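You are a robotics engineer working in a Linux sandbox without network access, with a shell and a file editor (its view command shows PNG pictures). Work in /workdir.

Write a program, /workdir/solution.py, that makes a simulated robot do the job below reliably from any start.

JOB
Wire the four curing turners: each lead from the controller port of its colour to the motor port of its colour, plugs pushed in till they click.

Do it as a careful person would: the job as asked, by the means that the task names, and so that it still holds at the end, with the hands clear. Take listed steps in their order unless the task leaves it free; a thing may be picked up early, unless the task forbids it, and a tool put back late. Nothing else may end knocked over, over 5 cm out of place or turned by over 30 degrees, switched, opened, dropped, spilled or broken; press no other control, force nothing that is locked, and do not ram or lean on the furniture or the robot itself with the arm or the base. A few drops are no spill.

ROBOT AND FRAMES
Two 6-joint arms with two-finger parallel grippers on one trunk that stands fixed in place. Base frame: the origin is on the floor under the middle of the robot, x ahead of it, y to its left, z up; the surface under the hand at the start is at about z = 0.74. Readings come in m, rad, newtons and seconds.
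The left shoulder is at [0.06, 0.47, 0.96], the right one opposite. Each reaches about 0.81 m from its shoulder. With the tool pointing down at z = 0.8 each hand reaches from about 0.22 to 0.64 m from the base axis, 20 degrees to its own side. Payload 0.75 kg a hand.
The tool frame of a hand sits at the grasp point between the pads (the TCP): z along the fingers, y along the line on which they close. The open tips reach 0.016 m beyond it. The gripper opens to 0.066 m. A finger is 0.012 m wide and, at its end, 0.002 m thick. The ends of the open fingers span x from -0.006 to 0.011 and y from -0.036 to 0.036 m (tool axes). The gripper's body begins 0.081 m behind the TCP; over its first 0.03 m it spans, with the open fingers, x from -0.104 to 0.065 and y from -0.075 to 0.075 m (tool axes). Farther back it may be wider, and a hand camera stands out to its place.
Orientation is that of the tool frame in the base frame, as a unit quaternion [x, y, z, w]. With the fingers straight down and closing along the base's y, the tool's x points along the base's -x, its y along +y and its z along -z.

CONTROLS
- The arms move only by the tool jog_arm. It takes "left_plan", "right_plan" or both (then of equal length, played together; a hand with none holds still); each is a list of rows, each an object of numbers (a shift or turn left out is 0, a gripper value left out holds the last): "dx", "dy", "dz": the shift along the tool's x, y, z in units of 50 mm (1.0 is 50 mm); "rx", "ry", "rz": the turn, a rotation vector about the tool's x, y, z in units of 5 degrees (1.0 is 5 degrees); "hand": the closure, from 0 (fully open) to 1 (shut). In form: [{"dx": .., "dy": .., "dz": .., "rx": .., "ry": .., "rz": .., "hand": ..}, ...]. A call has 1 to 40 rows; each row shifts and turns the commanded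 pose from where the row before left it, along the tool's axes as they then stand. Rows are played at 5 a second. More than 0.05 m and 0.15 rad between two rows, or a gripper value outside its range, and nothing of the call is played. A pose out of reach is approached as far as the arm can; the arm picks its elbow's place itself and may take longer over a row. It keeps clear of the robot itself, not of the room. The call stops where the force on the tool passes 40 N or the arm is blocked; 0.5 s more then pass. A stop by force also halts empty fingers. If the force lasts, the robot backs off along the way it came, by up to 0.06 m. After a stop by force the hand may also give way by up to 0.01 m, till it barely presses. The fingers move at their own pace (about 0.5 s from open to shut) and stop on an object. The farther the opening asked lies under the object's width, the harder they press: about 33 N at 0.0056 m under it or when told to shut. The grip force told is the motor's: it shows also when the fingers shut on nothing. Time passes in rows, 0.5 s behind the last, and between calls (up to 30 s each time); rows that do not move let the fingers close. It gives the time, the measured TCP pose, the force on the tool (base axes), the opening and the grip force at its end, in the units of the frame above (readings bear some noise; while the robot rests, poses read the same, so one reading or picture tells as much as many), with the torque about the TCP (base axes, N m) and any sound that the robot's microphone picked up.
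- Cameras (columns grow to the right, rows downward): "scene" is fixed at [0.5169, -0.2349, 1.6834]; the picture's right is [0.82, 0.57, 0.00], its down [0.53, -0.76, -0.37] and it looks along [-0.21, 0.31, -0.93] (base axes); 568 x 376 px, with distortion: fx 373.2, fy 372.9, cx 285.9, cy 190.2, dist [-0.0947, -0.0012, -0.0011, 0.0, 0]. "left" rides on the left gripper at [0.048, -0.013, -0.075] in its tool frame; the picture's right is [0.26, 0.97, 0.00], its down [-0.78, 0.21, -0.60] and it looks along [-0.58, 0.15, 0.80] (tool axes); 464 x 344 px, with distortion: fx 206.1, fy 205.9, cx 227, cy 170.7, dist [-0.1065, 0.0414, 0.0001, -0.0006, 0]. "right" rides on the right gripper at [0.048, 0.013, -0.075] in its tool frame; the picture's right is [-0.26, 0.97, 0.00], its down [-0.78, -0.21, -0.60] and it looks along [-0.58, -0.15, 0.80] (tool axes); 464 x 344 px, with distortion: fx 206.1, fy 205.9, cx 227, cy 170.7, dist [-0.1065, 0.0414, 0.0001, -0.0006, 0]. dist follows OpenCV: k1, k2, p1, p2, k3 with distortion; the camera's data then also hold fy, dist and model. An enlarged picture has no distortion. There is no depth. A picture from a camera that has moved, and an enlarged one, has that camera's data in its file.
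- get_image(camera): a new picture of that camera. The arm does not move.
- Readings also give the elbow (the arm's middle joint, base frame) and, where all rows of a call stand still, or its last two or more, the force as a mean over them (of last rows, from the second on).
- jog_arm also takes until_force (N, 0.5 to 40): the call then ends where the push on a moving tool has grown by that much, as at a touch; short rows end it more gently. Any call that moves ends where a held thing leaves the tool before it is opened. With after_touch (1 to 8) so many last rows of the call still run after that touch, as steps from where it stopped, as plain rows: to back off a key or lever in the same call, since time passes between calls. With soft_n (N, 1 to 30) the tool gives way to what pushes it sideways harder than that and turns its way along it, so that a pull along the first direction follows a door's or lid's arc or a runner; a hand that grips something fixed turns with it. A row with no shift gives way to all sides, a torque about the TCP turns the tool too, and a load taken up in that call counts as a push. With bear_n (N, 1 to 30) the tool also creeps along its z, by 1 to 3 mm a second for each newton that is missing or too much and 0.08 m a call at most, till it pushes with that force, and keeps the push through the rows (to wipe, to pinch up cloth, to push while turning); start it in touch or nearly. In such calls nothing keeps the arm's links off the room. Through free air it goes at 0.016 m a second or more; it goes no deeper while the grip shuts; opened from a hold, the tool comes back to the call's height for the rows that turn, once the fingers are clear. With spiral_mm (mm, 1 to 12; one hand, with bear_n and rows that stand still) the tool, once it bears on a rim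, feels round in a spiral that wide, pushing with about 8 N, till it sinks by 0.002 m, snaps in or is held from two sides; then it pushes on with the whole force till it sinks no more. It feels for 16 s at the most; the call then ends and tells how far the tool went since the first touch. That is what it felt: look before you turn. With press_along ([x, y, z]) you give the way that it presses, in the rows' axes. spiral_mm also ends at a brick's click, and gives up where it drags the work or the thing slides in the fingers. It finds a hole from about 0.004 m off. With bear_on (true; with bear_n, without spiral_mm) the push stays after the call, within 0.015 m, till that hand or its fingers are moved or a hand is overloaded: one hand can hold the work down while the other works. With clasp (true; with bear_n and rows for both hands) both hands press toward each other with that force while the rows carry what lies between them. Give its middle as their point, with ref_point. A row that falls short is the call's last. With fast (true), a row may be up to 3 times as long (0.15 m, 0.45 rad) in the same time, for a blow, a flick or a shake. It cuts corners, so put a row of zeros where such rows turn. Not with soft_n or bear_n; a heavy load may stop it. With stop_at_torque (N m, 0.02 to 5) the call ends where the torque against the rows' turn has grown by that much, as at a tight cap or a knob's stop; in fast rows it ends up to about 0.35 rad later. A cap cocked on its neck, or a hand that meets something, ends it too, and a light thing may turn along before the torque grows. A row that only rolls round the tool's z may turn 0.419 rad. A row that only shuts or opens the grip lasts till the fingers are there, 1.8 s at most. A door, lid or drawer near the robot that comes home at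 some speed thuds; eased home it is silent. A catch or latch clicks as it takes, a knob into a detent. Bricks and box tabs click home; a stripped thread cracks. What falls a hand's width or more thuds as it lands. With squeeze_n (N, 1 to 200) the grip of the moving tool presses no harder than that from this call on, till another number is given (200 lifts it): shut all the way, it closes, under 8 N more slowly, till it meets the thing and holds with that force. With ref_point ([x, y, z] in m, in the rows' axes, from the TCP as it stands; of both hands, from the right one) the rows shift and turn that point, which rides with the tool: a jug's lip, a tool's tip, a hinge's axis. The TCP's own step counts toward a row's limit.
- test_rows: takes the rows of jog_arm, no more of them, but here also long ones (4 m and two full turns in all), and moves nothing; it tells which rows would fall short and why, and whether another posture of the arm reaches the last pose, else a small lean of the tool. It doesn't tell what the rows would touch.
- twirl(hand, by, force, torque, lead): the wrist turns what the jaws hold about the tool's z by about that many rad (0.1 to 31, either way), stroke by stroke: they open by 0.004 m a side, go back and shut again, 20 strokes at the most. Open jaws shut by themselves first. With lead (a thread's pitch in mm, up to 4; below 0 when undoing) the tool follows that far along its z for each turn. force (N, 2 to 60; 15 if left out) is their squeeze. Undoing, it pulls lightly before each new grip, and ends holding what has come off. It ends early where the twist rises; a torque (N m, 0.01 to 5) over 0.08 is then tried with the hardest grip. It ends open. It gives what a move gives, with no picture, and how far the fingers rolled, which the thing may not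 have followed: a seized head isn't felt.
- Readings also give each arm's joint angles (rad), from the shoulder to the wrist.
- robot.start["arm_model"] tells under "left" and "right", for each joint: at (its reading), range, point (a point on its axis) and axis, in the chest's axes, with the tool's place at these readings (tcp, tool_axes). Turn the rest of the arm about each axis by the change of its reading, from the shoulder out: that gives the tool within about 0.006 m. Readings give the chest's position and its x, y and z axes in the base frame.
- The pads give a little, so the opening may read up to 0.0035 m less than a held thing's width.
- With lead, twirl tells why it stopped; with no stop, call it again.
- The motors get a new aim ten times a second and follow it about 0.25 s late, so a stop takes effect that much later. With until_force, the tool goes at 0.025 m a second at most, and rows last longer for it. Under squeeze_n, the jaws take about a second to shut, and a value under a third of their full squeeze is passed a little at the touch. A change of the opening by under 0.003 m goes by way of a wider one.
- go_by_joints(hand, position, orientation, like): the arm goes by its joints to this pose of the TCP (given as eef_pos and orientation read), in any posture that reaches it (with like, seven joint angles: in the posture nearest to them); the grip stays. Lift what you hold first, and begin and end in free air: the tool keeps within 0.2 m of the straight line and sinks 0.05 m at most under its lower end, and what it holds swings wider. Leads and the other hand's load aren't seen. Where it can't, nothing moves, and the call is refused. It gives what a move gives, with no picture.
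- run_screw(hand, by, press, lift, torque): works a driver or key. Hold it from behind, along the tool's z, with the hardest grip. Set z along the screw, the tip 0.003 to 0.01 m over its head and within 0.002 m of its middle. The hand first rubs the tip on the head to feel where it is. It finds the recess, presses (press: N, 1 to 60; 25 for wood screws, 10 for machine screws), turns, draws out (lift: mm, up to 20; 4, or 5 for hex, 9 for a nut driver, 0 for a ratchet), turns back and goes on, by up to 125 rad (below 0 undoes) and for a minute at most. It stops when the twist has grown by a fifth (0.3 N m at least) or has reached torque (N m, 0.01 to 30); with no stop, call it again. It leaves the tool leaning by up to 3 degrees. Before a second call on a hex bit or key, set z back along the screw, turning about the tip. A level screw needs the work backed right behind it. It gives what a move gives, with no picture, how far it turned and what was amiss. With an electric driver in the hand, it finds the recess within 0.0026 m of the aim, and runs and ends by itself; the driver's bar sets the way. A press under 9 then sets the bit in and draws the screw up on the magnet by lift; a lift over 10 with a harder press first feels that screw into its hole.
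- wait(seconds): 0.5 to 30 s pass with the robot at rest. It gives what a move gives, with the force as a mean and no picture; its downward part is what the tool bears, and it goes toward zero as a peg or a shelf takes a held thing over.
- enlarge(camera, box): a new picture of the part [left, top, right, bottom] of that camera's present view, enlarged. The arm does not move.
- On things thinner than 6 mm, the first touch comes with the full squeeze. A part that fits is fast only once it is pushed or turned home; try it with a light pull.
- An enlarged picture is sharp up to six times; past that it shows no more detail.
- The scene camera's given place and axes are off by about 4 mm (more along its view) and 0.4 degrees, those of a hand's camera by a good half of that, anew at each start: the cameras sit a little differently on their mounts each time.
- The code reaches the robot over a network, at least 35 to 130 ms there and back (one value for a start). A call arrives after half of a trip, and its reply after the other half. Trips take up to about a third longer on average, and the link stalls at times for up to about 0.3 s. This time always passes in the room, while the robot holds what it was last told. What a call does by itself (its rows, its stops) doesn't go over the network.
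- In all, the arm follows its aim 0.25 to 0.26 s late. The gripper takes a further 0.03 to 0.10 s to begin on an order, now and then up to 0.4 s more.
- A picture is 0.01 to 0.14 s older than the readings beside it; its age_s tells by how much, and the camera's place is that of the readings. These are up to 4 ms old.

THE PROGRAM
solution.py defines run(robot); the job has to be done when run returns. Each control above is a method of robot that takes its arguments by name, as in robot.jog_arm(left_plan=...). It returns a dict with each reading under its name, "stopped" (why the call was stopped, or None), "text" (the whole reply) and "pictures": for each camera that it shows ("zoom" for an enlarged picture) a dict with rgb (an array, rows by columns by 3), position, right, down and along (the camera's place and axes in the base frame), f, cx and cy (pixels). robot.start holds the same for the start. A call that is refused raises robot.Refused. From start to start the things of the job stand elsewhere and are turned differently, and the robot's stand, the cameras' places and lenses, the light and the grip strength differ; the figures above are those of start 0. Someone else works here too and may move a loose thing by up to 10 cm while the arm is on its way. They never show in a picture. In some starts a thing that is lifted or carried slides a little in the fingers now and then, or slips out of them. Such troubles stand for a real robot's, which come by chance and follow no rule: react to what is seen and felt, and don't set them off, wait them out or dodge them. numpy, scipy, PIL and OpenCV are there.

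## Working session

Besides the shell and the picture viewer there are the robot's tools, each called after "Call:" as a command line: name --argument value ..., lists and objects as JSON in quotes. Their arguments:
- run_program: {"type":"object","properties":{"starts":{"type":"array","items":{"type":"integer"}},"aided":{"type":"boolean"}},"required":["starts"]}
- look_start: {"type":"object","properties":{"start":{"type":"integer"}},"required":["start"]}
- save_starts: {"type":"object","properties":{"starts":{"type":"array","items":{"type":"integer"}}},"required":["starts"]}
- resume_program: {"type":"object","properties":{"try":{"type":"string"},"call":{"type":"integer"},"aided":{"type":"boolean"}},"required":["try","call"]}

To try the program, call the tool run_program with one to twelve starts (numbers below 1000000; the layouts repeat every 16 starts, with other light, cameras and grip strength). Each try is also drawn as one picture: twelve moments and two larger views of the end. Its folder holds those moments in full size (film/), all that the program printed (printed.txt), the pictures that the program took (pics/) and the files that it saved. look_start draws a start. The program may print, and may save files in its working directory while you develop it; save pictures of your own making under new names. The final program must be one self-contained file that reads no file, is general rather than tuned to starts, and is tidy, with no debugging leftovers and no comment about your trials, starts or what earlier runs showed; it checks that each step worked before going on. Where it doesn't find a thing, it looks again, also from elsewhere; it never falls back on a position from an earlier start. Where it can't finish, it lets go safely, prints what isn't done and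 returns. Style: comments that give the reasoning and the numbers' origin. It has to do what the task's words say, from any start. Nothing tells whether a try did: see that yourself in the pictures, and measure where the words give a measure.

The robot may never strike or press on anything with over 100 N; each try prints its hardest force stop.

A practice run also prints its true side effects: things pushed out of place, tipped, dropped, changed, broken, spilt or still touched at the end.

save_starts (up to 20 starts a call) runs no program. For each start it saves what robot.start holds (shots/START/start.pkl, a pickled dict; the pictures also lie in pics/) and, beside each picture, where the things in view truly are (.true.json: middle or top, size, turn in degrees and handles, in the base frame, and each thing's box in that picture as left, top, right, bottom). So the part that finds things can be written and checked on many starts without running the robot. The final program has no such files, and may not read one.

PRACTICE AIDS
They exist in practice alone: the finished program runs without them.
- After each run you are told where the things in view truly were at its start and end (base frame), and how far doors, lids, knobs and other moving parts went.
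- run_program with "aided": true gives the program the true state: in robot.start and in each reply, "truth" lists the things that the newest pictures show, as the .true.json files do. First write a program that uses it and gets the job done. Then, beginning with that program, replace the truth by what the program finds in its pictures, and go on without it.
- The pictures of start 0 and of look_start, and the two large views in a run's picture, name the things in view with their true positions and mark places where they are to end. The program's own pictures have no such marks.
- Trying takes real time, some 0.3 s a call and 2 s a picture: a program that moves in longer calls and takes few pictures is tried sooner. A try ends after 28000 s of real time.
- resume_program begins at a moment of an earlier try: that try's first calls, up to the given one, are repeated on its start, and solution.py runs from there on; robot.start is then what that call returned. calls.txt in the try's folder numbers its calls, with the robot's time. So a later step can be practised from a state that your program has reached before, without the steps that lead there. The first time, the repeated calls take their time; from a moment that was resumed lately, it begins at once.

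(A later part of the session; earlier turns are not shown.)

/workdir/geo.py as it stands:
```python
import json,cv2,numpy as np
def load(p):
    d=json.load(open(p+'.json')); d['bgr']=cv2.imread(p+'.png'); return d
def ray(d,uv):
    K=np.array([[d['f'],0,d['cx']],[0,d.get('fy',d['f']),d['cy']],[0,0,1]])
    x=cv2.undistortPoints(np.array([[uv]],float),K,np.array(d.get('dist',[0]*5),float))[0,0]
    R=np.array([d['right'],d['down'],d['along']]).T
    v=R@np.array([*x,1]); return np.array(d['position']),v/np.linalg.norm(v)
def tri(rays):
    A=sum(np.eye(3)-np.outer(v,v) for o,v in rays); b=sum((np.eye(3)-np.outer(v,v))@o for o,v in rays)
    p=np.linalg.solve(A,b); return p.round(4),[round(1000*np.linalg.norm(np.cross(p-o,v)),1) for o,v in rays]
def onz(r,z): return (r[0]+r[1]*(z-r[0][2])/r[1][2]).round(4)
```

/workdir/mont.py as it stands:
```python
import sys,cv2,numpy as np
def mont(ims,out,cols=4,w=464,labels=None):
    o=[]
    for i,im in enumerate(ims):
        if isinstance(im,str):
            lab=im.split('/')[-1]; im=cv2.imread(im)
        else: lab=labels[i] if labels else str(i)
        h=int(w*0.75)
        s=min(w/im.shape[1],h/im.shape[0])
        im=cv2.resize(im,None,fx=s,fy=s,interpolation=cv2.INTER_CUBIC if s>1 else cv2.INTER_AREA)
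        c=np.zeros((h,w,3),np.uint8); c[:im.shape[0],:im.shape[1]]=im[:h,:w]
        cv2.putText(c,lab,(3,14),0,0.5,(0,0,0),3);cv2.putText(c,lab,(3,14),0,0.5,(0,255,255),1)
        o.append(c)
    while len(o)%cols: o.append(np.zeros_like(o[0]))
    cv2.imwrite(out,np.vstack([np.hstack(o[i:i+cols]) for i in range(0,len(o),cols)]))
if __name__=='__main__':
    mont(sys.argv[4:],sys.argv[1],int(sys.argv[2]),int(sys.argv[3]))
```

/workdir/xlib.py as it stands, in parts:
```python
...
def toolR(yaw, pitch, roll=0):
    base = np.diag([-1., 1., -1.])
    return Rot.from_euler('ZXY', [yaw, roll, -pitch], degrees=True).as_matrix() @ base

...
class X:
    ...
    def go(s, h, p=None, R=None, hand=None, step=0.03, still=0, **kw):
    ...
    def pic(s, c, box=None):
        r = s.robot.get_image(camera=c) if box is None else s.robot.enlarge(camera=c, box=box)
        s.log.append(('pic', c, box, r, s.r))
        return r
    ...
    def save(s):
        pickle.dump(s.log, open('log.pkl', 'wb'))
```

View /workdir/v/a.png

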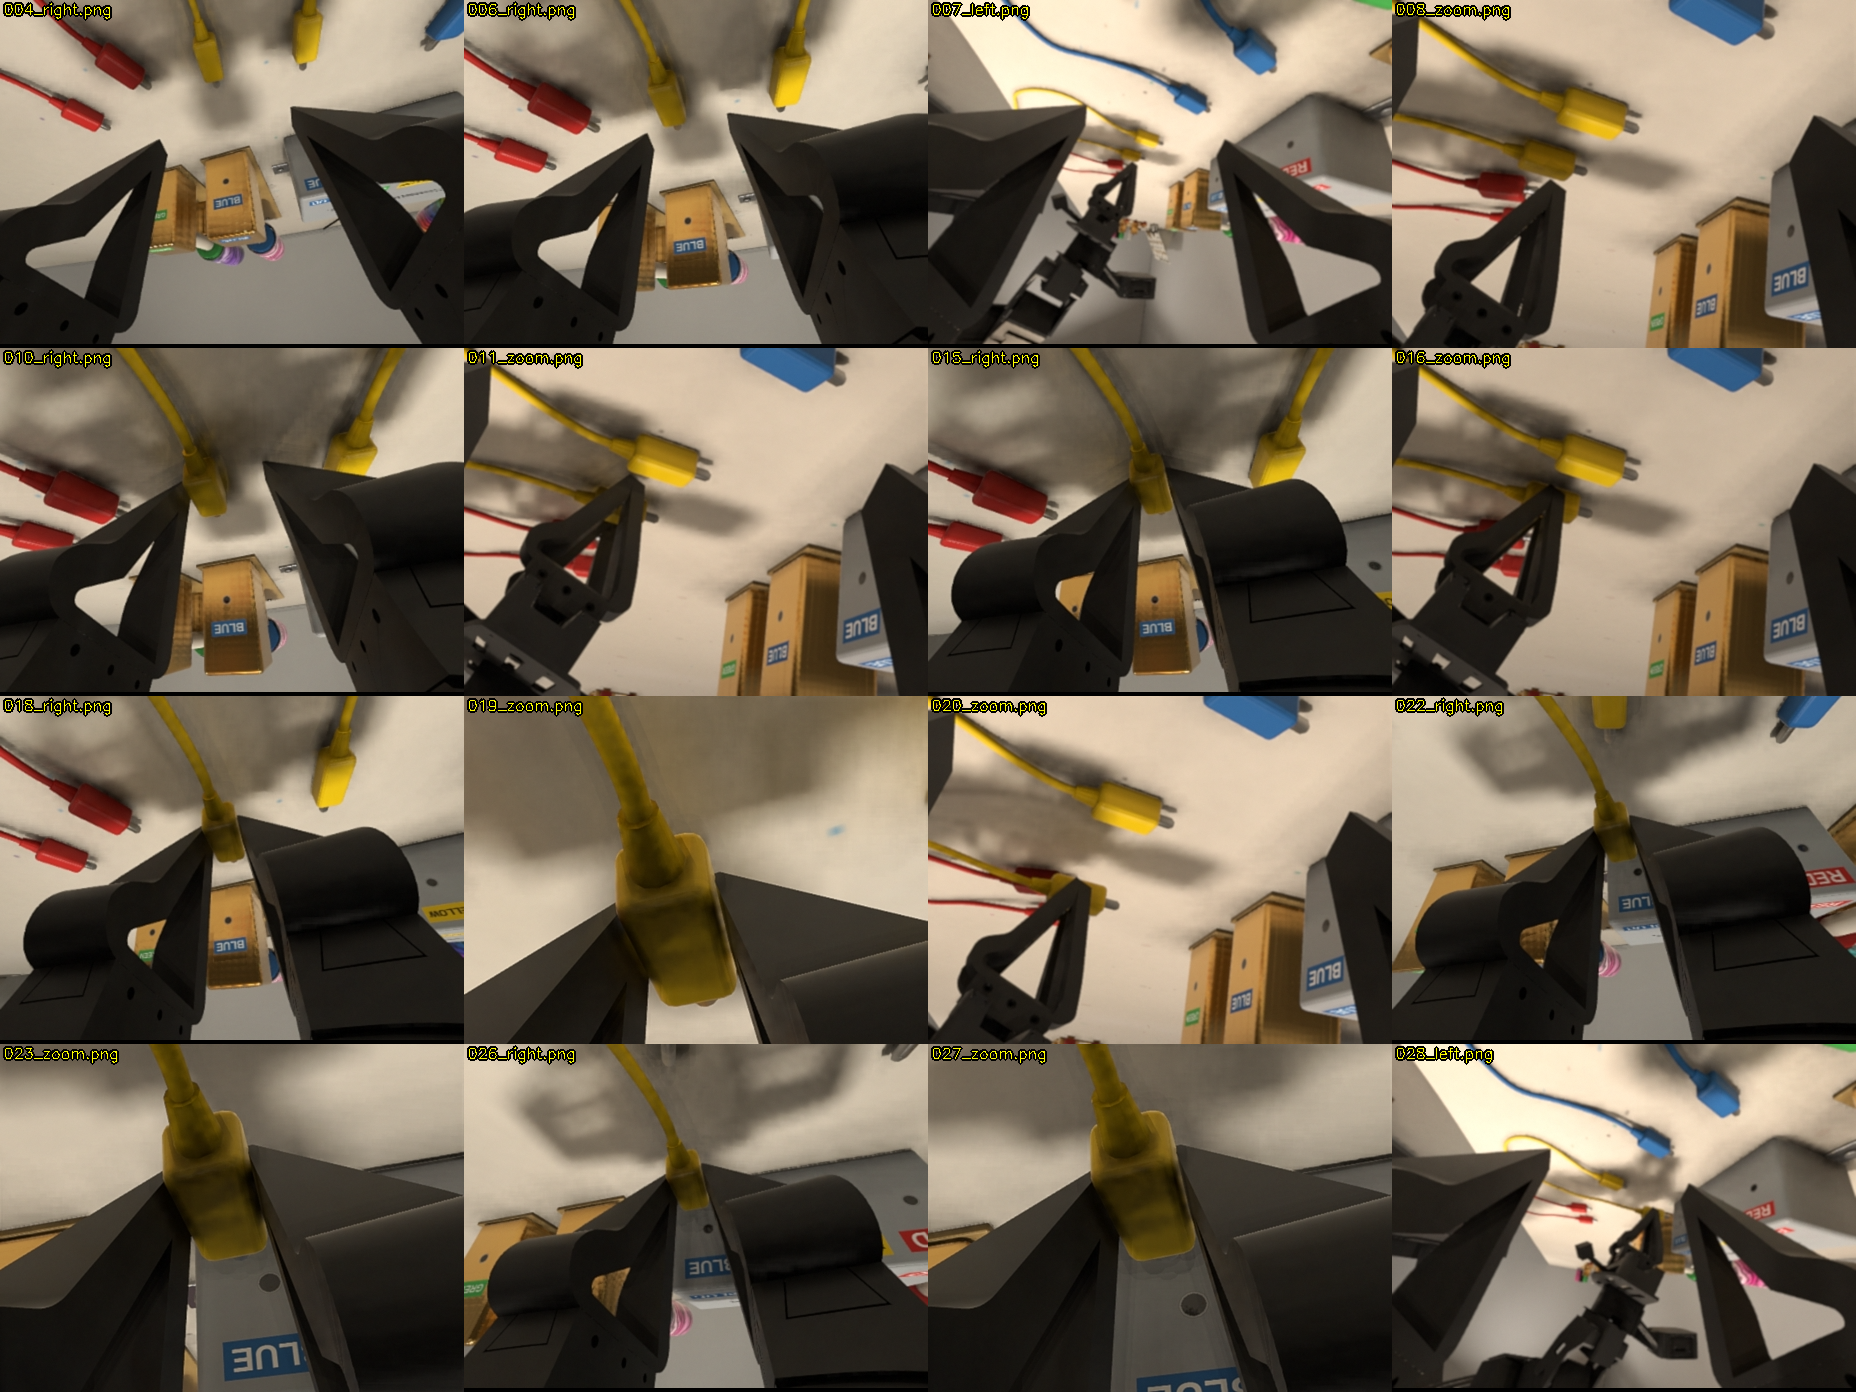

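```bash
cd /workdir; python3 -c "
from geo import *
from scipy.spatial.transform import Rotation as Rot
for s in range(16):
  out=[]
  for c in ['left','right','scene']:
    d=load(f'shots/{s}/pics/000_{c}'); T=json.load(open(f'shots/{s}/pics/000_{c}.true.json'))['things']
    A=[];B=[]
    for t in T:
        if 'plug' in t['name'] and 'box' in t:
            b=t['box']
            if b[0]<2 or b[1]<2 or b[2]>d['bgr'].shape[1]-3: continue
            o,v=ray(d,((b[0]+b[2])/2,(b[1]+b[3])/2)); w=np.array(t['centre'])-o
            A.append(v);B.append(w/np.linalg.norm(w))
    if len(A)>=3:
        R,e=Rot.align_vectors(B,A); out.append(f'{c} {np.degrees(R.as_rotvec()).round(1)} n{len(A)}')
  print(s,' | '.join(out))
"
```

```text
0 left [ 0.9 -1.6 -0.1] n5 | right [-2.4 -3.   0.5] n7 | scene [ 0.2 -0.1  0.2] n8
1 left [-0.9  1.7  0.1] n7 | right [-2.6 -1.1  1.5] n6 | scene [-0.  -0.4  0.3] n8
2 left [-1.7  1.4  1.5] n8 | right [ 0.8  0.9 -0.9] n6 | scene [-0.5  0.2  0. ] n8
3 left [ 4.1 -2.3  1. ] n5 | right [4.5 2.1 0. ] n8 | scene [0.1 0.5 0.3] n8
4 left [-0.8  1.7  1.6] n6 | right [1.8 1.3 0.1] n6 | scene [ 0.   0.3 -0.1] n8
5 left [ 0.  -0.8 -1. ] n6 | right [-0.8 -1.   6.3] n7 | scene [-0.1  0.5  0.6] n8
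6 left [ 1.6  0.9 -2.6] n6 | right [ 1.1  1.6 -3.2] n7 | scene [-0.5 -0.   0.2] n8
7 left [ 0.1 -1.   0.1] n6 | right [ 1.7 -1.3 -4.8] n7 | scene [0.  0.3 0.4] n8
8 left [ 1.   3.2 -0.1] n5 | right [-0.2 -0.3 -1.9] n7 | scene [-0.1  0.1  0.2] n8
9 left [-0.4 -1.8  3.1] n6 | right [ 0.7  1.7 -0.2] n6 | scene [-0.5  0.4 -0.3] n8
10 left [1.8 1.8 2.2] n6 | right [-2.5 -0.6  2.2] n6 | scene [ 0.1 -0.1 -1.2] n8
11 left [ 1.6  1.  -0. ] n6 | right [-3.8 -3.3  0.3] n6 | scene [ 0.1 -0.3 -0.6] n8
12 left [-2.1  2.   1.1] n6 | right [-0.2 -0.1  1.2] n6 | scene [-0.1 -0.2 -0.5] n7
13 left [-2.5 -1.3  1.8] n8 | right [-3.5 -5.2  1.1] n5 | scene [ 0.  -0.7 -0. ] n8
14 left [ 0.8 -0.7 -2.6] n4 | right [-2.5 -1.3 -2. ] n6 | scene [-0.2 -0.3 -0.1] n8
15 left [ 0.3 -0.1 -2.4] n6 | right [ 1.1  1.8 -2.9] n6 | scene [-0.3  0.3  0.1] n8
```

Call:
save_starts --starts '[16,17,31,47,28,22]'

```text
shots/16: start.pkl, pics/000_scene.true.json, pics/000_right.true.json, pics/000_left.true.json
shots/17: start.pkl, pics/000_scene.true.json, pics/000_right.true.json, pics/000_left.true.json
shots/31: start.pkl, pics/000_scene.true.json, pics/000_right.true.json, pics/000_left.true.json
shots/47: start.pkl, pics/000_scene.true.json, pics/000_right.true.json, pics/000_left.true.json
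shots/28: start.pkl, pics/000_scene.true.json, pics/000_right.true.json, pics/000_left.true.json
shots/22: start.pkl, pics/000_scene.true.json, pics/000_right.true.json, pics/000_left.true.json
```

```bash
cd /workdir; python3 -c "
import pickle,json
for s in [0,16,1,17,15,31,47,12,28,6,22]:
    d=pickle.load(open(f'shots/{s}/start.pkl','rb'))
    T=json.load(open(f'shots/{s}/pics/000_scene.true.json'))['things']
    p=d['pictures']
    print(s,p['scene']['position'],p['scene']['f'],p['scene']['rgb'].shape,p['left']['f'],p['right']['f'],p['left']['rgb'].shape,p['left']['cx'],p['right']['cx'],d['left_eef_pos'],[t['centre'] for t in T if 'red plug'==t['name']][:1])
"; python3 mont.py v/a.png 3 500 shots/{16,17,31,47,28,22}/pics/000_scene.png
```

```text
0 [ 0.5169 -0.2349  1.6834] 373.2 (376, 568, 3) 206.1 206.1 (344, 464, 3) 227.0 227.0 [0.3611, 0.2114, 1.0413] [[0.384, -0.155, 0.747]]
16 [0.5055 0.2486 1.6871] 386.0 (376, 568, 3) 206.1 206.1 (344, 464, 3) 227.0 227.0 [0.2988, 0.1914, 1.0886] [[0.384, -0.155, 0.747]]
1 [0.4959 0.2322 1.7071] 396.8 (376, 568, 3) 206.1 206.1 (344, 464, 3) 227.0 227.0 [0.3277, 0.1331, 1.012] [[0.415, -0.162, 0.747]]
17 [0.4373 0.2919 1.7029] 383.5 (376, 568, 3) 206.1 206.1 (344, 464, 3) 227.0 227.0 [0.321, 0.1492, 1.0274] [[0.415, -0.162, 0.747]]
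15 [ 0.2561 -0.7725  1.0515] 466.8 (376, 568, 3) 206.1 206.1 (344, 464, 3) 227.0 227.0 [0.3055, 0.1798, 1.0794] [[0.464, -0.072, 0.747]]
31 [ 0.5037 -0.1897  1.6981] 375.9 (376, 568, 3) 206.1 206.1 (344, 464, 3) 227.0 227.0 [0.328, 0.1322, 1.0209] [[0.464, -0.072, 0.747]]
47 [ 0.2453 -0.7704  1.0552] 466.8 (376, 568, 3) 206.1 206.1 (344, 464, 3) 227.0 227.0 [0.3095, 0.1728, 1.0517] [[0.464, -0.072, 0.747]]
12 [0.2929 0.0592 1.7618] 310.7 (376, 568, 3) 206.1 206.1 (344, 464, 3) 227.0 227.0 [0.4092, 0.3386, 1.0721] [[0.445, -0.067, 0.747]]
28 [0.5585 0.0526 1.737 ] 413.0 (376, 568, 3) 206.1 206.1 (344, 464, 3) 227.0 227.0 [0.3481, 0.345, 1.0749] [[0.445, -0.067, 0.747]]
6 [ 0.4343 -0.0131  1.7702] 421.2 (376, 568, 3) 206.1 206.1 (344, 464, 3) 227.0 227.0 [0.2874, 0.0321, 1.0392] [[0.398, -0.319, 0.747]]
22 [ 0.0084 -0.2704  1.7134] 407.8 (376, 568, 3) 206.1 206.1 (344, 464, 3) 227.0 227.0 [0.3472, 0.0617, 0.9799] [[0.398, -0.319, 0.747]]
```

View /workdir/v/a.png

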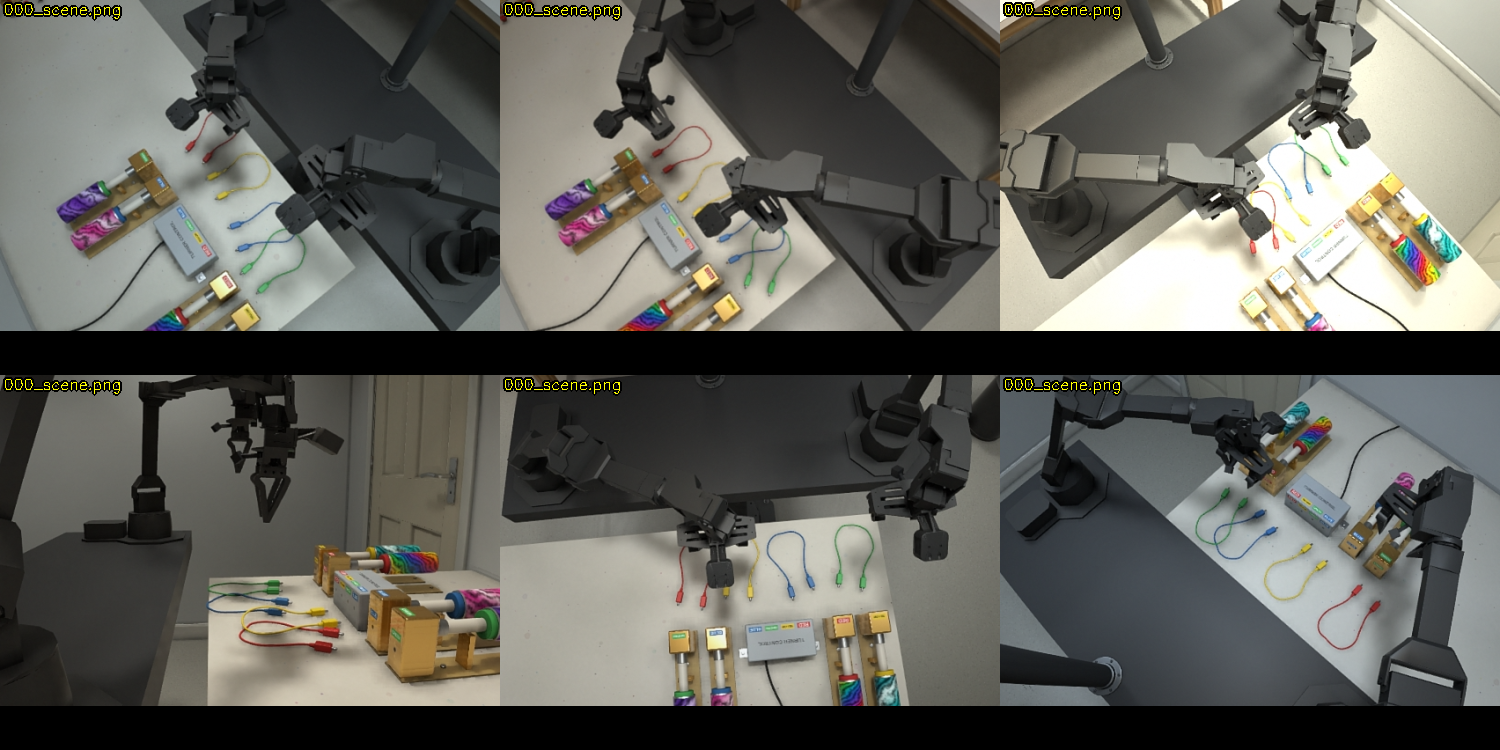

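```bash
cd /workdir; cat > solution.py <<'EOF'
import sys; sys.path.insert(0, '/workdir')
from xlib import *
def run(robot):
    x = X(robot)
    x.show = lambda h, r, tag='': setattr(x, 'r', r)
    T = {tuple(t['centre']): t for t in robot.start['truth'] if 'plug' in t['name']}
    mid = np.mean([c[1] for c in T])
    x.go('left', [0.30, 0.33, 1.0], toolR(0, 0)); x.go('right', [0.30, -0.33, 1.0], toolR(0, 0))
    x.pic('scene')
    for h, s in (('left', 1), ('right', -1)):
        x.go(h, [0.36, s * 0.22, 0.93], toolR(0, 45), still=2)
        x.pic(h); x.pic(h, [20, 0, 250, 172]); x.pic(h, [214, 0, 444, 172])
        x.go(h, [0.36, s * 0.02, 0.93], toolR(0, 45), still=2)
        x.pic(h); x.pic(h, [20, 0, 250, 172]); x.pic(h, [214, 0, 444, 172])
        x.go(h, [0.40, s * 0.12, 0.95], toolR(0, 5), still=2)
        x.pic(h)
        for dy in (0.04, 0.16, 0.245):
            x.go(h, [0.40, mid + s * dy, 0.83], toolR(0, 25), still=2)
            x.pic(h); x.pic(h, [160, 100, 300, 205])
        ps = sorted(T.values(), key=lambda t: -s * t['centre'][1])
        for t in (ps[1], ps[2]):
            yaw = t['yaw'] + 90
            a = np.array([np.cos(np.radians(yaw)), np.sin(np.radians(yaw)), 0])
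            x.go(h, np.array(t['centre']) - 0.005 * a + [0, 0, 0.05], toolR(yaw, 20), still=2)
            x.pic(h); x.pic(h, [150, 30, 290, 135])
        x.go(h, [0.30, s * 0.33, 1.0], toolR(0, 0))
    x.save()
EOF
```

```text
(no output)
```

Call:
run_program --starts '[3,31,13,47]' --aided true

```text
start 3: the program ran to its end; ended at 44 s after 55 calls; force stops 0; side effects: none; picture: runs/006_start3/film.png
truly, at the start (base frame, m): green lead middle [0.351, 0.187, 0.743]; green plug middle [0.461, 0.189, 0.747], turned -103.0 degrees; green plug middle [0.44, 0.125, 0.747], turned -108.0 degrees; blue lead middle [0.331, 0.071, 0.743]; blue plug middle [0.435, 0.038, 0.747], turned -121.0 degrees; blue plug middle [0.399, -0.013, 0.747], turned -125.0 degrees; yellow lead middle [0.299, -0.152, 0.743]; yellow plug middle [0.38, -0.079, 0.747], turned -66.0 degrees; yellow plug middle [0.407, -0.139, 0.747], turned -66.0 degrees; red lead middle [0.266, -0.22, 0.744]; red plug middle [0.373, -0.198, 0.747], turned -96.0 degrees; red plug middle [0.366, -0.263, 0.747], turned -96.0 degrees
truly, at the end (base frame, m): green lead middle [0.351, 0.187, 0.743]; green plug middle [0.461, 0.189, 0.747], turned -103.0 degrees; green plug middle [0.44, 0.125, 0.747], turned -108.0 degrees; blue lead middle [0.331, 0.071, 0.743]; blue plug middle [0.435, 0.038, 0.747], turned -121.0 degrees; blue plug middle [0.399, -0.013, 0.747], turned -125.0 degrees; yellow lead middle [0.299, -0.152, 0.743]; yellow plug middle [0.38, -0.079, 0.747], turned -66.0 degrees; yellow plug middle [0.407, -0.139, 0.747], turned -66.0 degrees; red lead middle [0.266, -0.22, 0.744]; red plug middle [0.373, -0.198, 0.747], turned -96.0 degrees; red plug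 middle [0.366, -0.263, 0.747], turned -96.0 degrees

start 31: the program ran to its end; ended at 49 s after 55 calls; force stops 0; side effects: none; picture: runs/006_start31/film.png
truly, at the start (base frame, m): green lead middle [0.295, 0.231, 0.745]; green plug middle [0.404, 0.255, 0.747], turned -94.0 degrees; green plug middle [0.392, 0.191, 0.747], turned -96.0 degrees; blue lead middle [0.293, 0.12, 0.744]; blue plug middle [0.402, 0.111, 0.747], turned -114.0 degrees; blue plug middle [0.376, 0.049, 0.747], turned -112.0 degrees; yellow lead middle [0.365, -0.006, 0.75]; yellow plug middle [0.465, 0.037, 0.747], turned -83.0 degrees; yellow plug middle [0.473, -0.028, 0.747], turned -83.0 degrees; red lead middle [0.356, -0.053, 0.743]; red plug middle [0.464, -0.072, 0.747], turned -118.0 degrees; red plug middle [0.433, -0.13, 0.747], turned -118.0 degrees
truly, at the end (base frame, m): green lead middle [0.295, 0.231, 0.745]; green plug middle [0.404, 0.255, 0.747], turned -94.0 degrees; green plug middle [0.392, 0.191, 0.747], turned -96.0 degrees; blue lead middle [0.293, 0.12, 0.744]; blue plug middle [0.402, 0.111, 0.747], turned -114.0 degrees; blue plug middle [0.376, 0.049, 0.747], turned -112.0 degrees; yellow lead middle [0.365, -0.006, 0.75]; yellow plug middle [0.465, 0.037, 0.747], turned -83.0 degrees; yellow plug middle [0.473, -0.028, 0.747], turned -83.0 degrees; red lead middle [0.356, -0.053, 0.743]; red plug middle [0.464, -0.072, 0.747], turned -118.0 degrees; red plug middle [0.433, -0.13, 0.747], turned -118.0 degrees

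start 13: the program ran to its end; ended at 46 s after 55 calls; force stops 0; side effects: none; picture: runs/006_start13/film.png
truly, at the start (base frame, m): green lead middle [0.352, 0.267, 0.743]; green plug middle [0.428, 0.345, 0.747], turned -62.0 degrees; green plug middle [0.459, 0.287, 0.747], turned -62.0 degrees; blue lead middle [0.318, 0.201, 0.745]; blue plug middle [0.423, 0.228, 0.747], turned -94.0 degrees; blue plug middle [0.42, 0.161, 0.747], turned -94.0 degrees; yellow lead middle [0.359, 0.115, 0.743]; yellow plug middle [0.467, 0.107, 0.747], turned -112.0 degrees; yellow plug middle [0.443, 0.046, 0.747], turned -111.0 degrees; red lead middle [0.365, -0.045, 0.743]; red plug middle [0.467, -0.006, 0.747], turned -87.0 degrees; red plug middle [0.47, -0.072, 0.747], turned -87.0 degrees
truly, at the end (base frame, m): green lead middle [0.352, 0.267, 0.743]; green plug middle [0.428, 0.345, 0.747], turned -62.0 degrees; green plug middle [0.459, 0.287, 0.747], turned -62.0 degrees; blue lead middle [0.318, 0.201, 0.745]; blue plug middle [0.423, 0.228, 0.747], turned -94.0 degrees; blue plug middle [0.42, 0.161, 0.747], turned -94.0 degrees; yellow lead middle [0.359, 0.115, 0.743]; yellow plug middle [0.467, 0.107, 0.747], turned -112.0 degrees; yellow plug middle [0.443, 0.046, 0.747], turned -111.0 degrees; red lead middle [0.365, -0.045, 0.743]; red plug middle [0.467, -0.006, 0.747], turned -87.0 degrees; red plug middle [0.47, -0.072, 0.747], turned -87.0 degrees

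start 47: the program ran to its end; ended at 45 s after 55 calls; force stops 0; side effects: none; picture: runs/006_start47/film.png
truly, at the start (base frame, m): green lead middle [0.295, 0.231, 0.745]; green plug middle [0.404, 0.255, 0.747], turned -94.0 degrees; green plug middle [0.392, 0.191, 0.747], turned -96.0 degrees; blue lead middle [0.293, 0.12, 0.744]; blue plug middle [0.402, 0.111, 0.747], turned -114.0 degrees; blue plug middle [0.376, 0.049, 0.747], turned -112.0 degrees; yellow lead middle [0.365, -0.006, 0.75]; yellow plug middle [0.465, 0.037, 0.747], turned -83.0 degrees; yellow plug middle [0.473, -0.028, 0.747], turned -83.0 degrees; red lead middle [0.356, -0.053, 0.743]; red plug middle [0.464, -0.072, 0.747], turned -118.0 degrees; red plug middle [0.433, -0.13, 0.747], turned -118.0 degrees
truly, at the end (base frame, m): green lead middle [0.295, 0.231, 0.745]; green plug middle [0.404, 0.255, 0.747], turned -94.0 degrees; green plug middle [0.392, 0.191, 0.747], turned -96.0 degrees; blue lead middle [0.293, 0.12, 0.744]; blue plug middle [0.402, 0.111, 0.747], turned -114.0 degrees; blue plug middle [0.376, 0.049, 0.747], turned -112.0 degrees; yellow lead middle [0.365, -0.006, 0.75]; yellow plug middle [0.465, 0.037, 0.747], turned -83.0 degrees; yellow plug middle [0.473, -0.028, 0.747], turned -83.0 degrees; red lead middle [0.356, -0.053, 0.743]; red plug middle [0.464, -0.072, 0.747], turned -118.0 degrees; red plug middle [0.433, -0.13, 0.747], turned -118.0 degrees
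```

```bash
cd /workdir; ls runs; ls runs/*start31/pics/*.png | wc -l
```

```text
002_start1
003_start0
004_start0
006_start13
006_start3
006_start31
006_start47
38
```

```bash
cd /workdir; python3 mont.py v/a.png 5 380 $(ls runs/006_start31/pics/*.png | tail -34 | head -17) $(ls runs/006_start47/pics/*.png | tail -34 | head -17 | sed -n '2p;3p;9p;11p;13p;14p;15p;17p')
```

```text
(no output)
```

View /workdir/v/a.png

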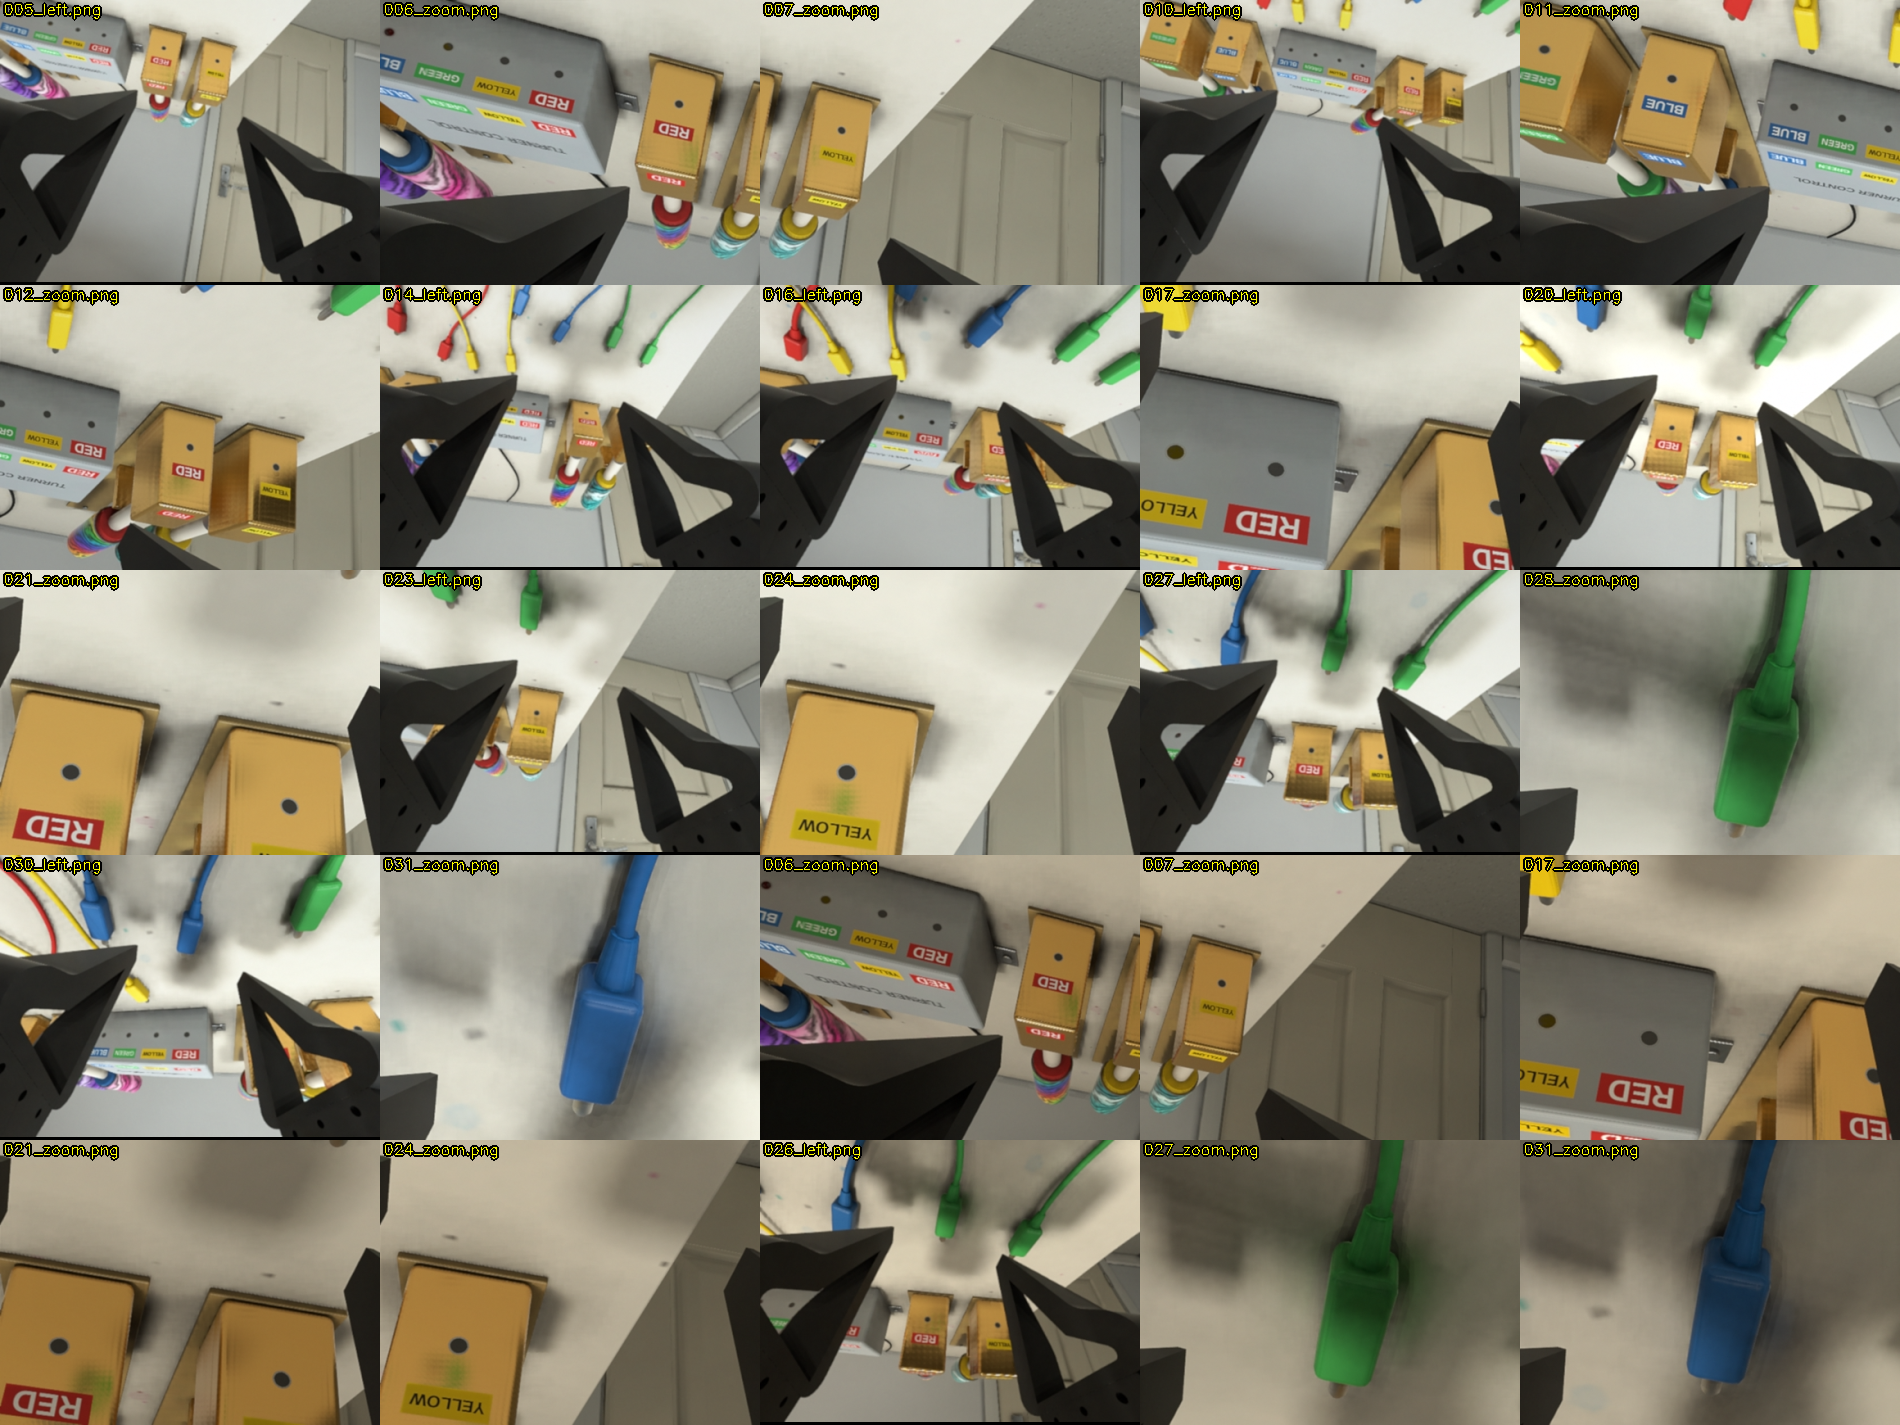

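```bash
cd /workdir; python3 -c "
import cv2,numpy as np
from mont import mont
fs=['runs/006_start31/pics/024_zoom.png','runs/006_start31/pics/012_zoom.png','runs/004_start0/pics/027_zoom.png','runs/006_start47/pics/027_zoom.png']
o=[]
for f in fs:
    im=cv2.imread(f); hsv=cv2.cvtColor(im,cv2.COLOR_BGR2HSV_FULL).astype(float)
    h=(hsv[...,0]*360/256)
    o.append(im)
    o.append(cv2.applyColorMap(np.clip((h-20)*255/50,0,255).astype(np.uint8),cv2.COLORMAP_TURBO) if '47' not in f else cv2.applyColorMap(np.clip((h-20)*255/140,0,255).astype(np.uint8),cv2.COLORMAP_TURBO))
    o.append(cv2.applyColorMap(hsv[...,1].astype(np.uint8),cv2.COLORMAP_TURBO))
mont(o,'v/a.png',3,464)
"
```

```text
(no output)
```

View /workdir/v/a.png

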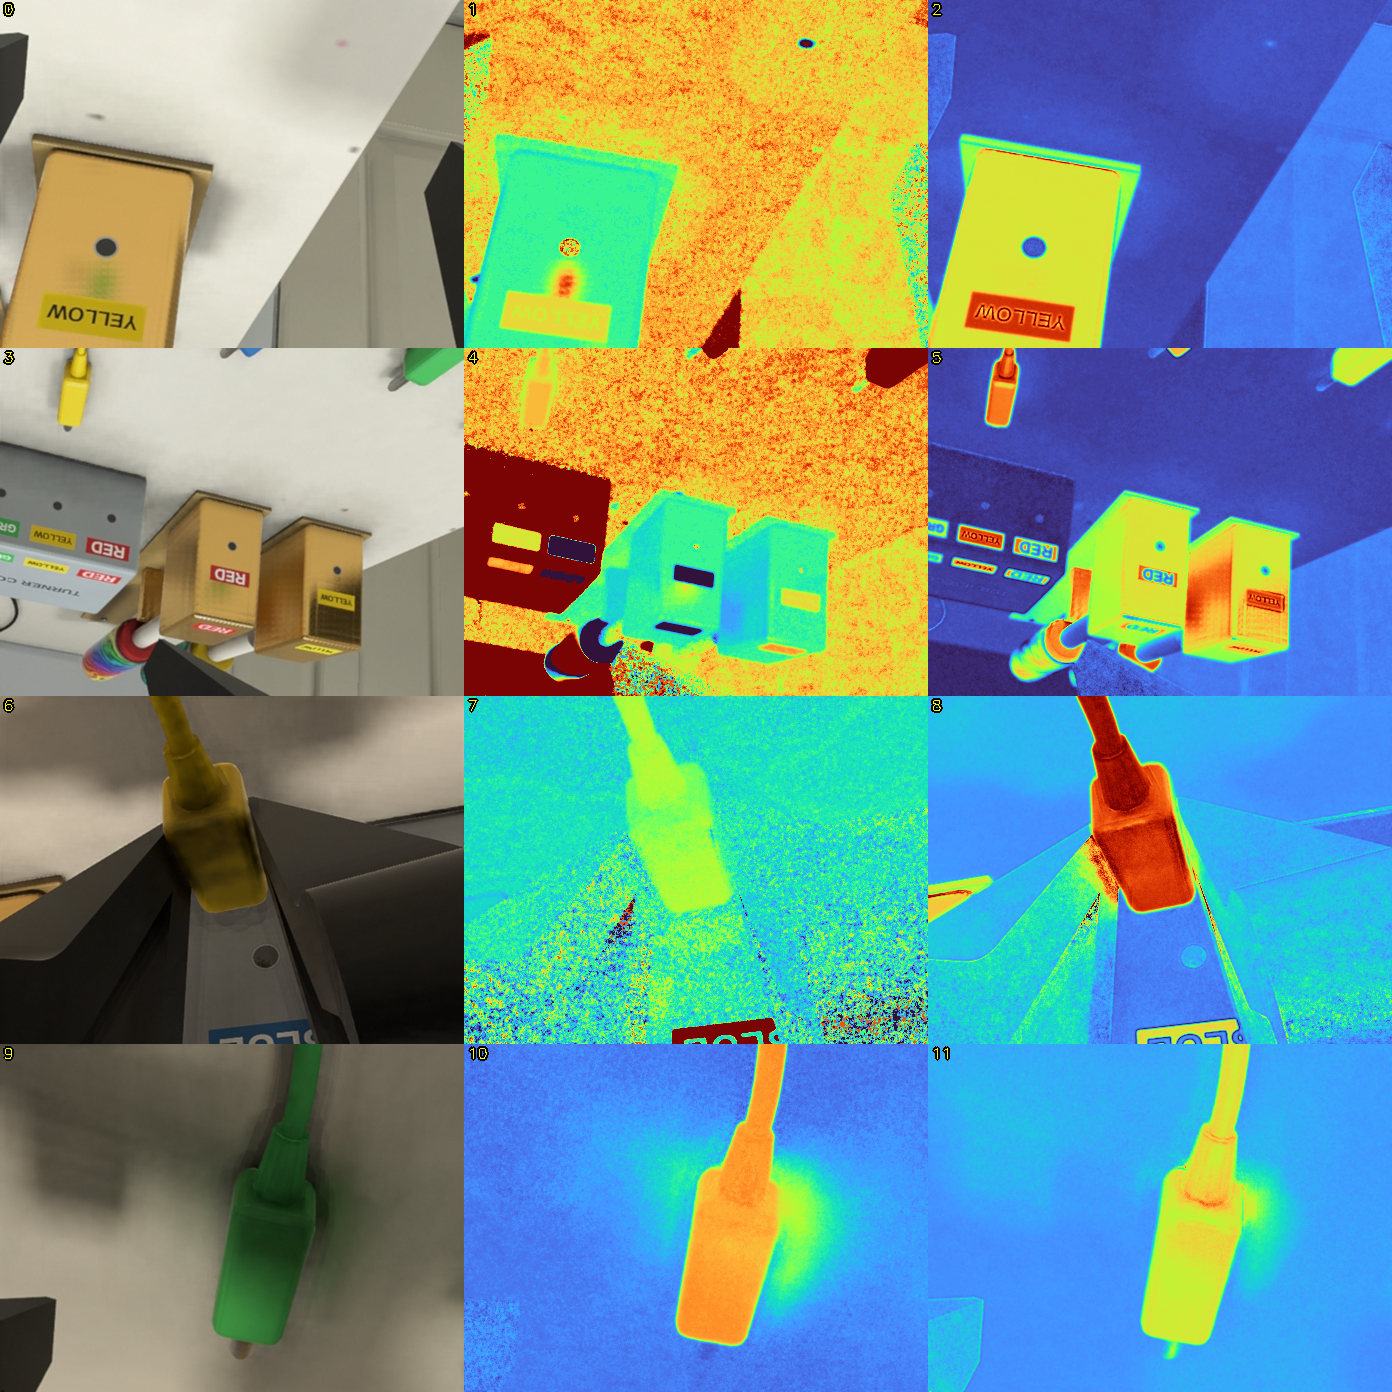

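```bash
cd /workdir
cat > p1_base.py <<'EOF'
import cv2
import numpy as np
from scipy.optimize import least_squares
from scipy.spatial.transform import Rotation

MM = 0.001
DEG = np.pi / 180
COLOURS = ('red', 'yellow', 'green', 'blue')
SIDE = {'left': 1, 'right': -1}
TABLE_Z = 0.74

# A port's frame: origin in the middle of the hole, x into the face, z up.
PORT_Z = 0.78
HOLE_RADIUS = 2.75 * MM
LABEL_SIZE = np.array([34, 14]) * MM
LABEL_RISE = 21 * MM
PORT_PITCH = 40 * MM


# ---------------------------------------------------------------- geometry

def frame(position=(0, 0, 0), rotation=None):
    """A pose as a 4 x 4 matrix."""
    pose = np.eye(4)
    pose[:3, 3] = position
    if rotation is not None:
        pose[:3, :3] = rotation
    return pose


def nudge(step):
    """The pose of a shift and a rotation vector, six numbers in all."""
    return frame(step[:3], cv2.Rodrigues(np.array(step[3:], float))[0])


def turn_of(pose):
    return Rotation.from_matrix(pose[:3, :3]).as_rotvec()


def between(a, b):
    """Pose b as seen from pose a, as a shift and a rotation vector."""
    relative = np.linalg.inv(a) @ b
    return np.r_[relative[:3, 3], turn_of(relative)]


def level(position, heading):
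    """An upright frame whose x points along this heading."""
    return nudge(np.r_[position, 0, 0, heading])


def heading_of(pose):
    return np.arctan2(pose[1, 0], pose[0, 0])


def wrap(angle):
    return (angle + np.pi) % (2 * np.pi) - np.pi


def carry(pose, points):
    return np.asarray(points) @ pose[:3, :3].T + pose[:3, 3]


def tool_pose(position, heading, lean, roll=0.0):
    """The hand from above, its fingers leaning toward the heading and its camera behind them."""
    turn = Rotation.from_euler('ZXY', [heading, roll, -lean]).as_matrix()
    return frame(position, turn @ np.diag([-1.0, 1.0, -1.0]))


EOF
cat > /tmp/t.py <<'EOF'
import cv2,numpy as np,glob,json
# white point per picture, and colours of plugs after balance
for run in ['006_start3','006_start31','006_start13','006_start47','003_start0']:
    for cam in ['left','right']:
        out=[]
        for f in sorted(glob.glob(f'runs/{run}/pics/*_{cam}.png'))[:9:2]:
            im=cv2.imread(f)[:,:,::-1].astype(float); v=im.max(2); s=(v-im.min(2))/(v+1)
            m=(s<0.3)&(v<250); m&=v>np.percentile(v[m],85)
            w=np.median(im[m],0); out.append(f'{w[0]/w[1]:.3f},{w[2]/w[1]:.3f}({w[1]:.0f})')
        im=cv2.imread(sorted(glob.glob(f'runs/{run}/pics/*_{cam}.png'))[-1])[:,:,::-1].astype(np.float32)
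        print(run,cam,' '.join(out))
H={}
for s in list(range(16))+[16,17,31,47,28,22]:
    for cam in ['left','right']:
        im=cv2.imread(f'shots/{s}/pics/000_{cam}.png')[:,:,::-1].astype(np.float32); v=im.max(2); sa=(v-im.min(2))/(v+1)
        m=(sa<0.3)&(v<250); m&=v>np.percentile(v[m],85); w=np.median(im[m],0)
        hsv=cv2.cvtColor(im*(w.mean()/w),cv2.COLOR_RGB2HSV)
        for c,(lo,hi) in dict(r=(-20,20),y=(44,70),g=(90,160),b=(190,230),brass=(22,44)).items():
            h=(hsv[...,0]+30)%360-30
            k=cv2.erode(((h>lo)&(h<hi)&(hsv[...,1]>0.35)&(hsv[...,2]>40)).astype(np.uint8),np.ones((3,3)))>0
            if k.sum()>30: H.setdefault(c,[]).append((np.median(h[k]),np.median(hsv[...,1][k])))
for c,v in H.items(): print(c,np.percentile(v,[0,10,50,90,100],axis=0).T.round(2).tolist())
EOF
python3 /tmp/t.py
```

```text
006_start3 left 1.057,0.925(212) 1.024,0.928(208) 1.052,0.930(213) 1.061,0.920(212) 1.054,0.920(224)
006_start3 right 1.083,0.913(218) 1.082,0.904(219) 1.072,0.905(221) 1.083,0.913(218) 1.078,0.908(217)
006_start31 left 1.004,0.948(232) 0.996,0.955(223) 1.000,0.956(226) 1.004,0.938(227) 1.000,0.946(239)
006_start31 right 1.031,0.924(225) 1.031,0.929(226) 1.034,0.932(234) 1.030,0.918(231) 1.032,0.931(217)
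006_start13 left 0.982,0.987(228) 0.982,0.982(227) 0.977,0.977(218) 0.979,0.974(191) 0.982,0.977(219)
006_start13 right 1.076,0.930(172) 1.074,0.932(162) 1.081,0.930(186) 1.083,0.933(180) 1.077,0.933(195)
006_start47 left 1.058,0.875(208) 1.057,0.871(209) 1.063,0.869(206) 1.064,0.867(203) 1.061,0.867(196)
006_start47 right 1.063,0.900(190) 1.066,0.895(181) 1.074,0.899(189) 1.062,0.891(193) 1.060,0.896(182)
003_start0 left 1.103,0.868(204) 1.100,0.871(210)
003_start0 right 1.078,0.883(206) 1.073,0.880(192)
r [[-0.82, 0.06, 0.8, 1.53, 2.17], [0.61, 0.66, 0.69, 0.72, 0.73]]
y [[49.03, 49.47, 50.31, 51.31, 58.22], [0.55, 0.62, 0.71, 0.76, 0.77]]
g [[127.43, 130.17, 131.59, 132.94, 134.12], [0.49, 0.51, 0.54, 0.56, 0.58]]
b [[213.37, 213.87, 214.33, 214.75, 215.1], [0.57, 0.61, 0.65, 0.68, 0.69]]
brass [[36.2, 36.45, 37.03, 37.81, 38.03], [0.5, 0.52, 0.53, 0.54, 0.55]]
```

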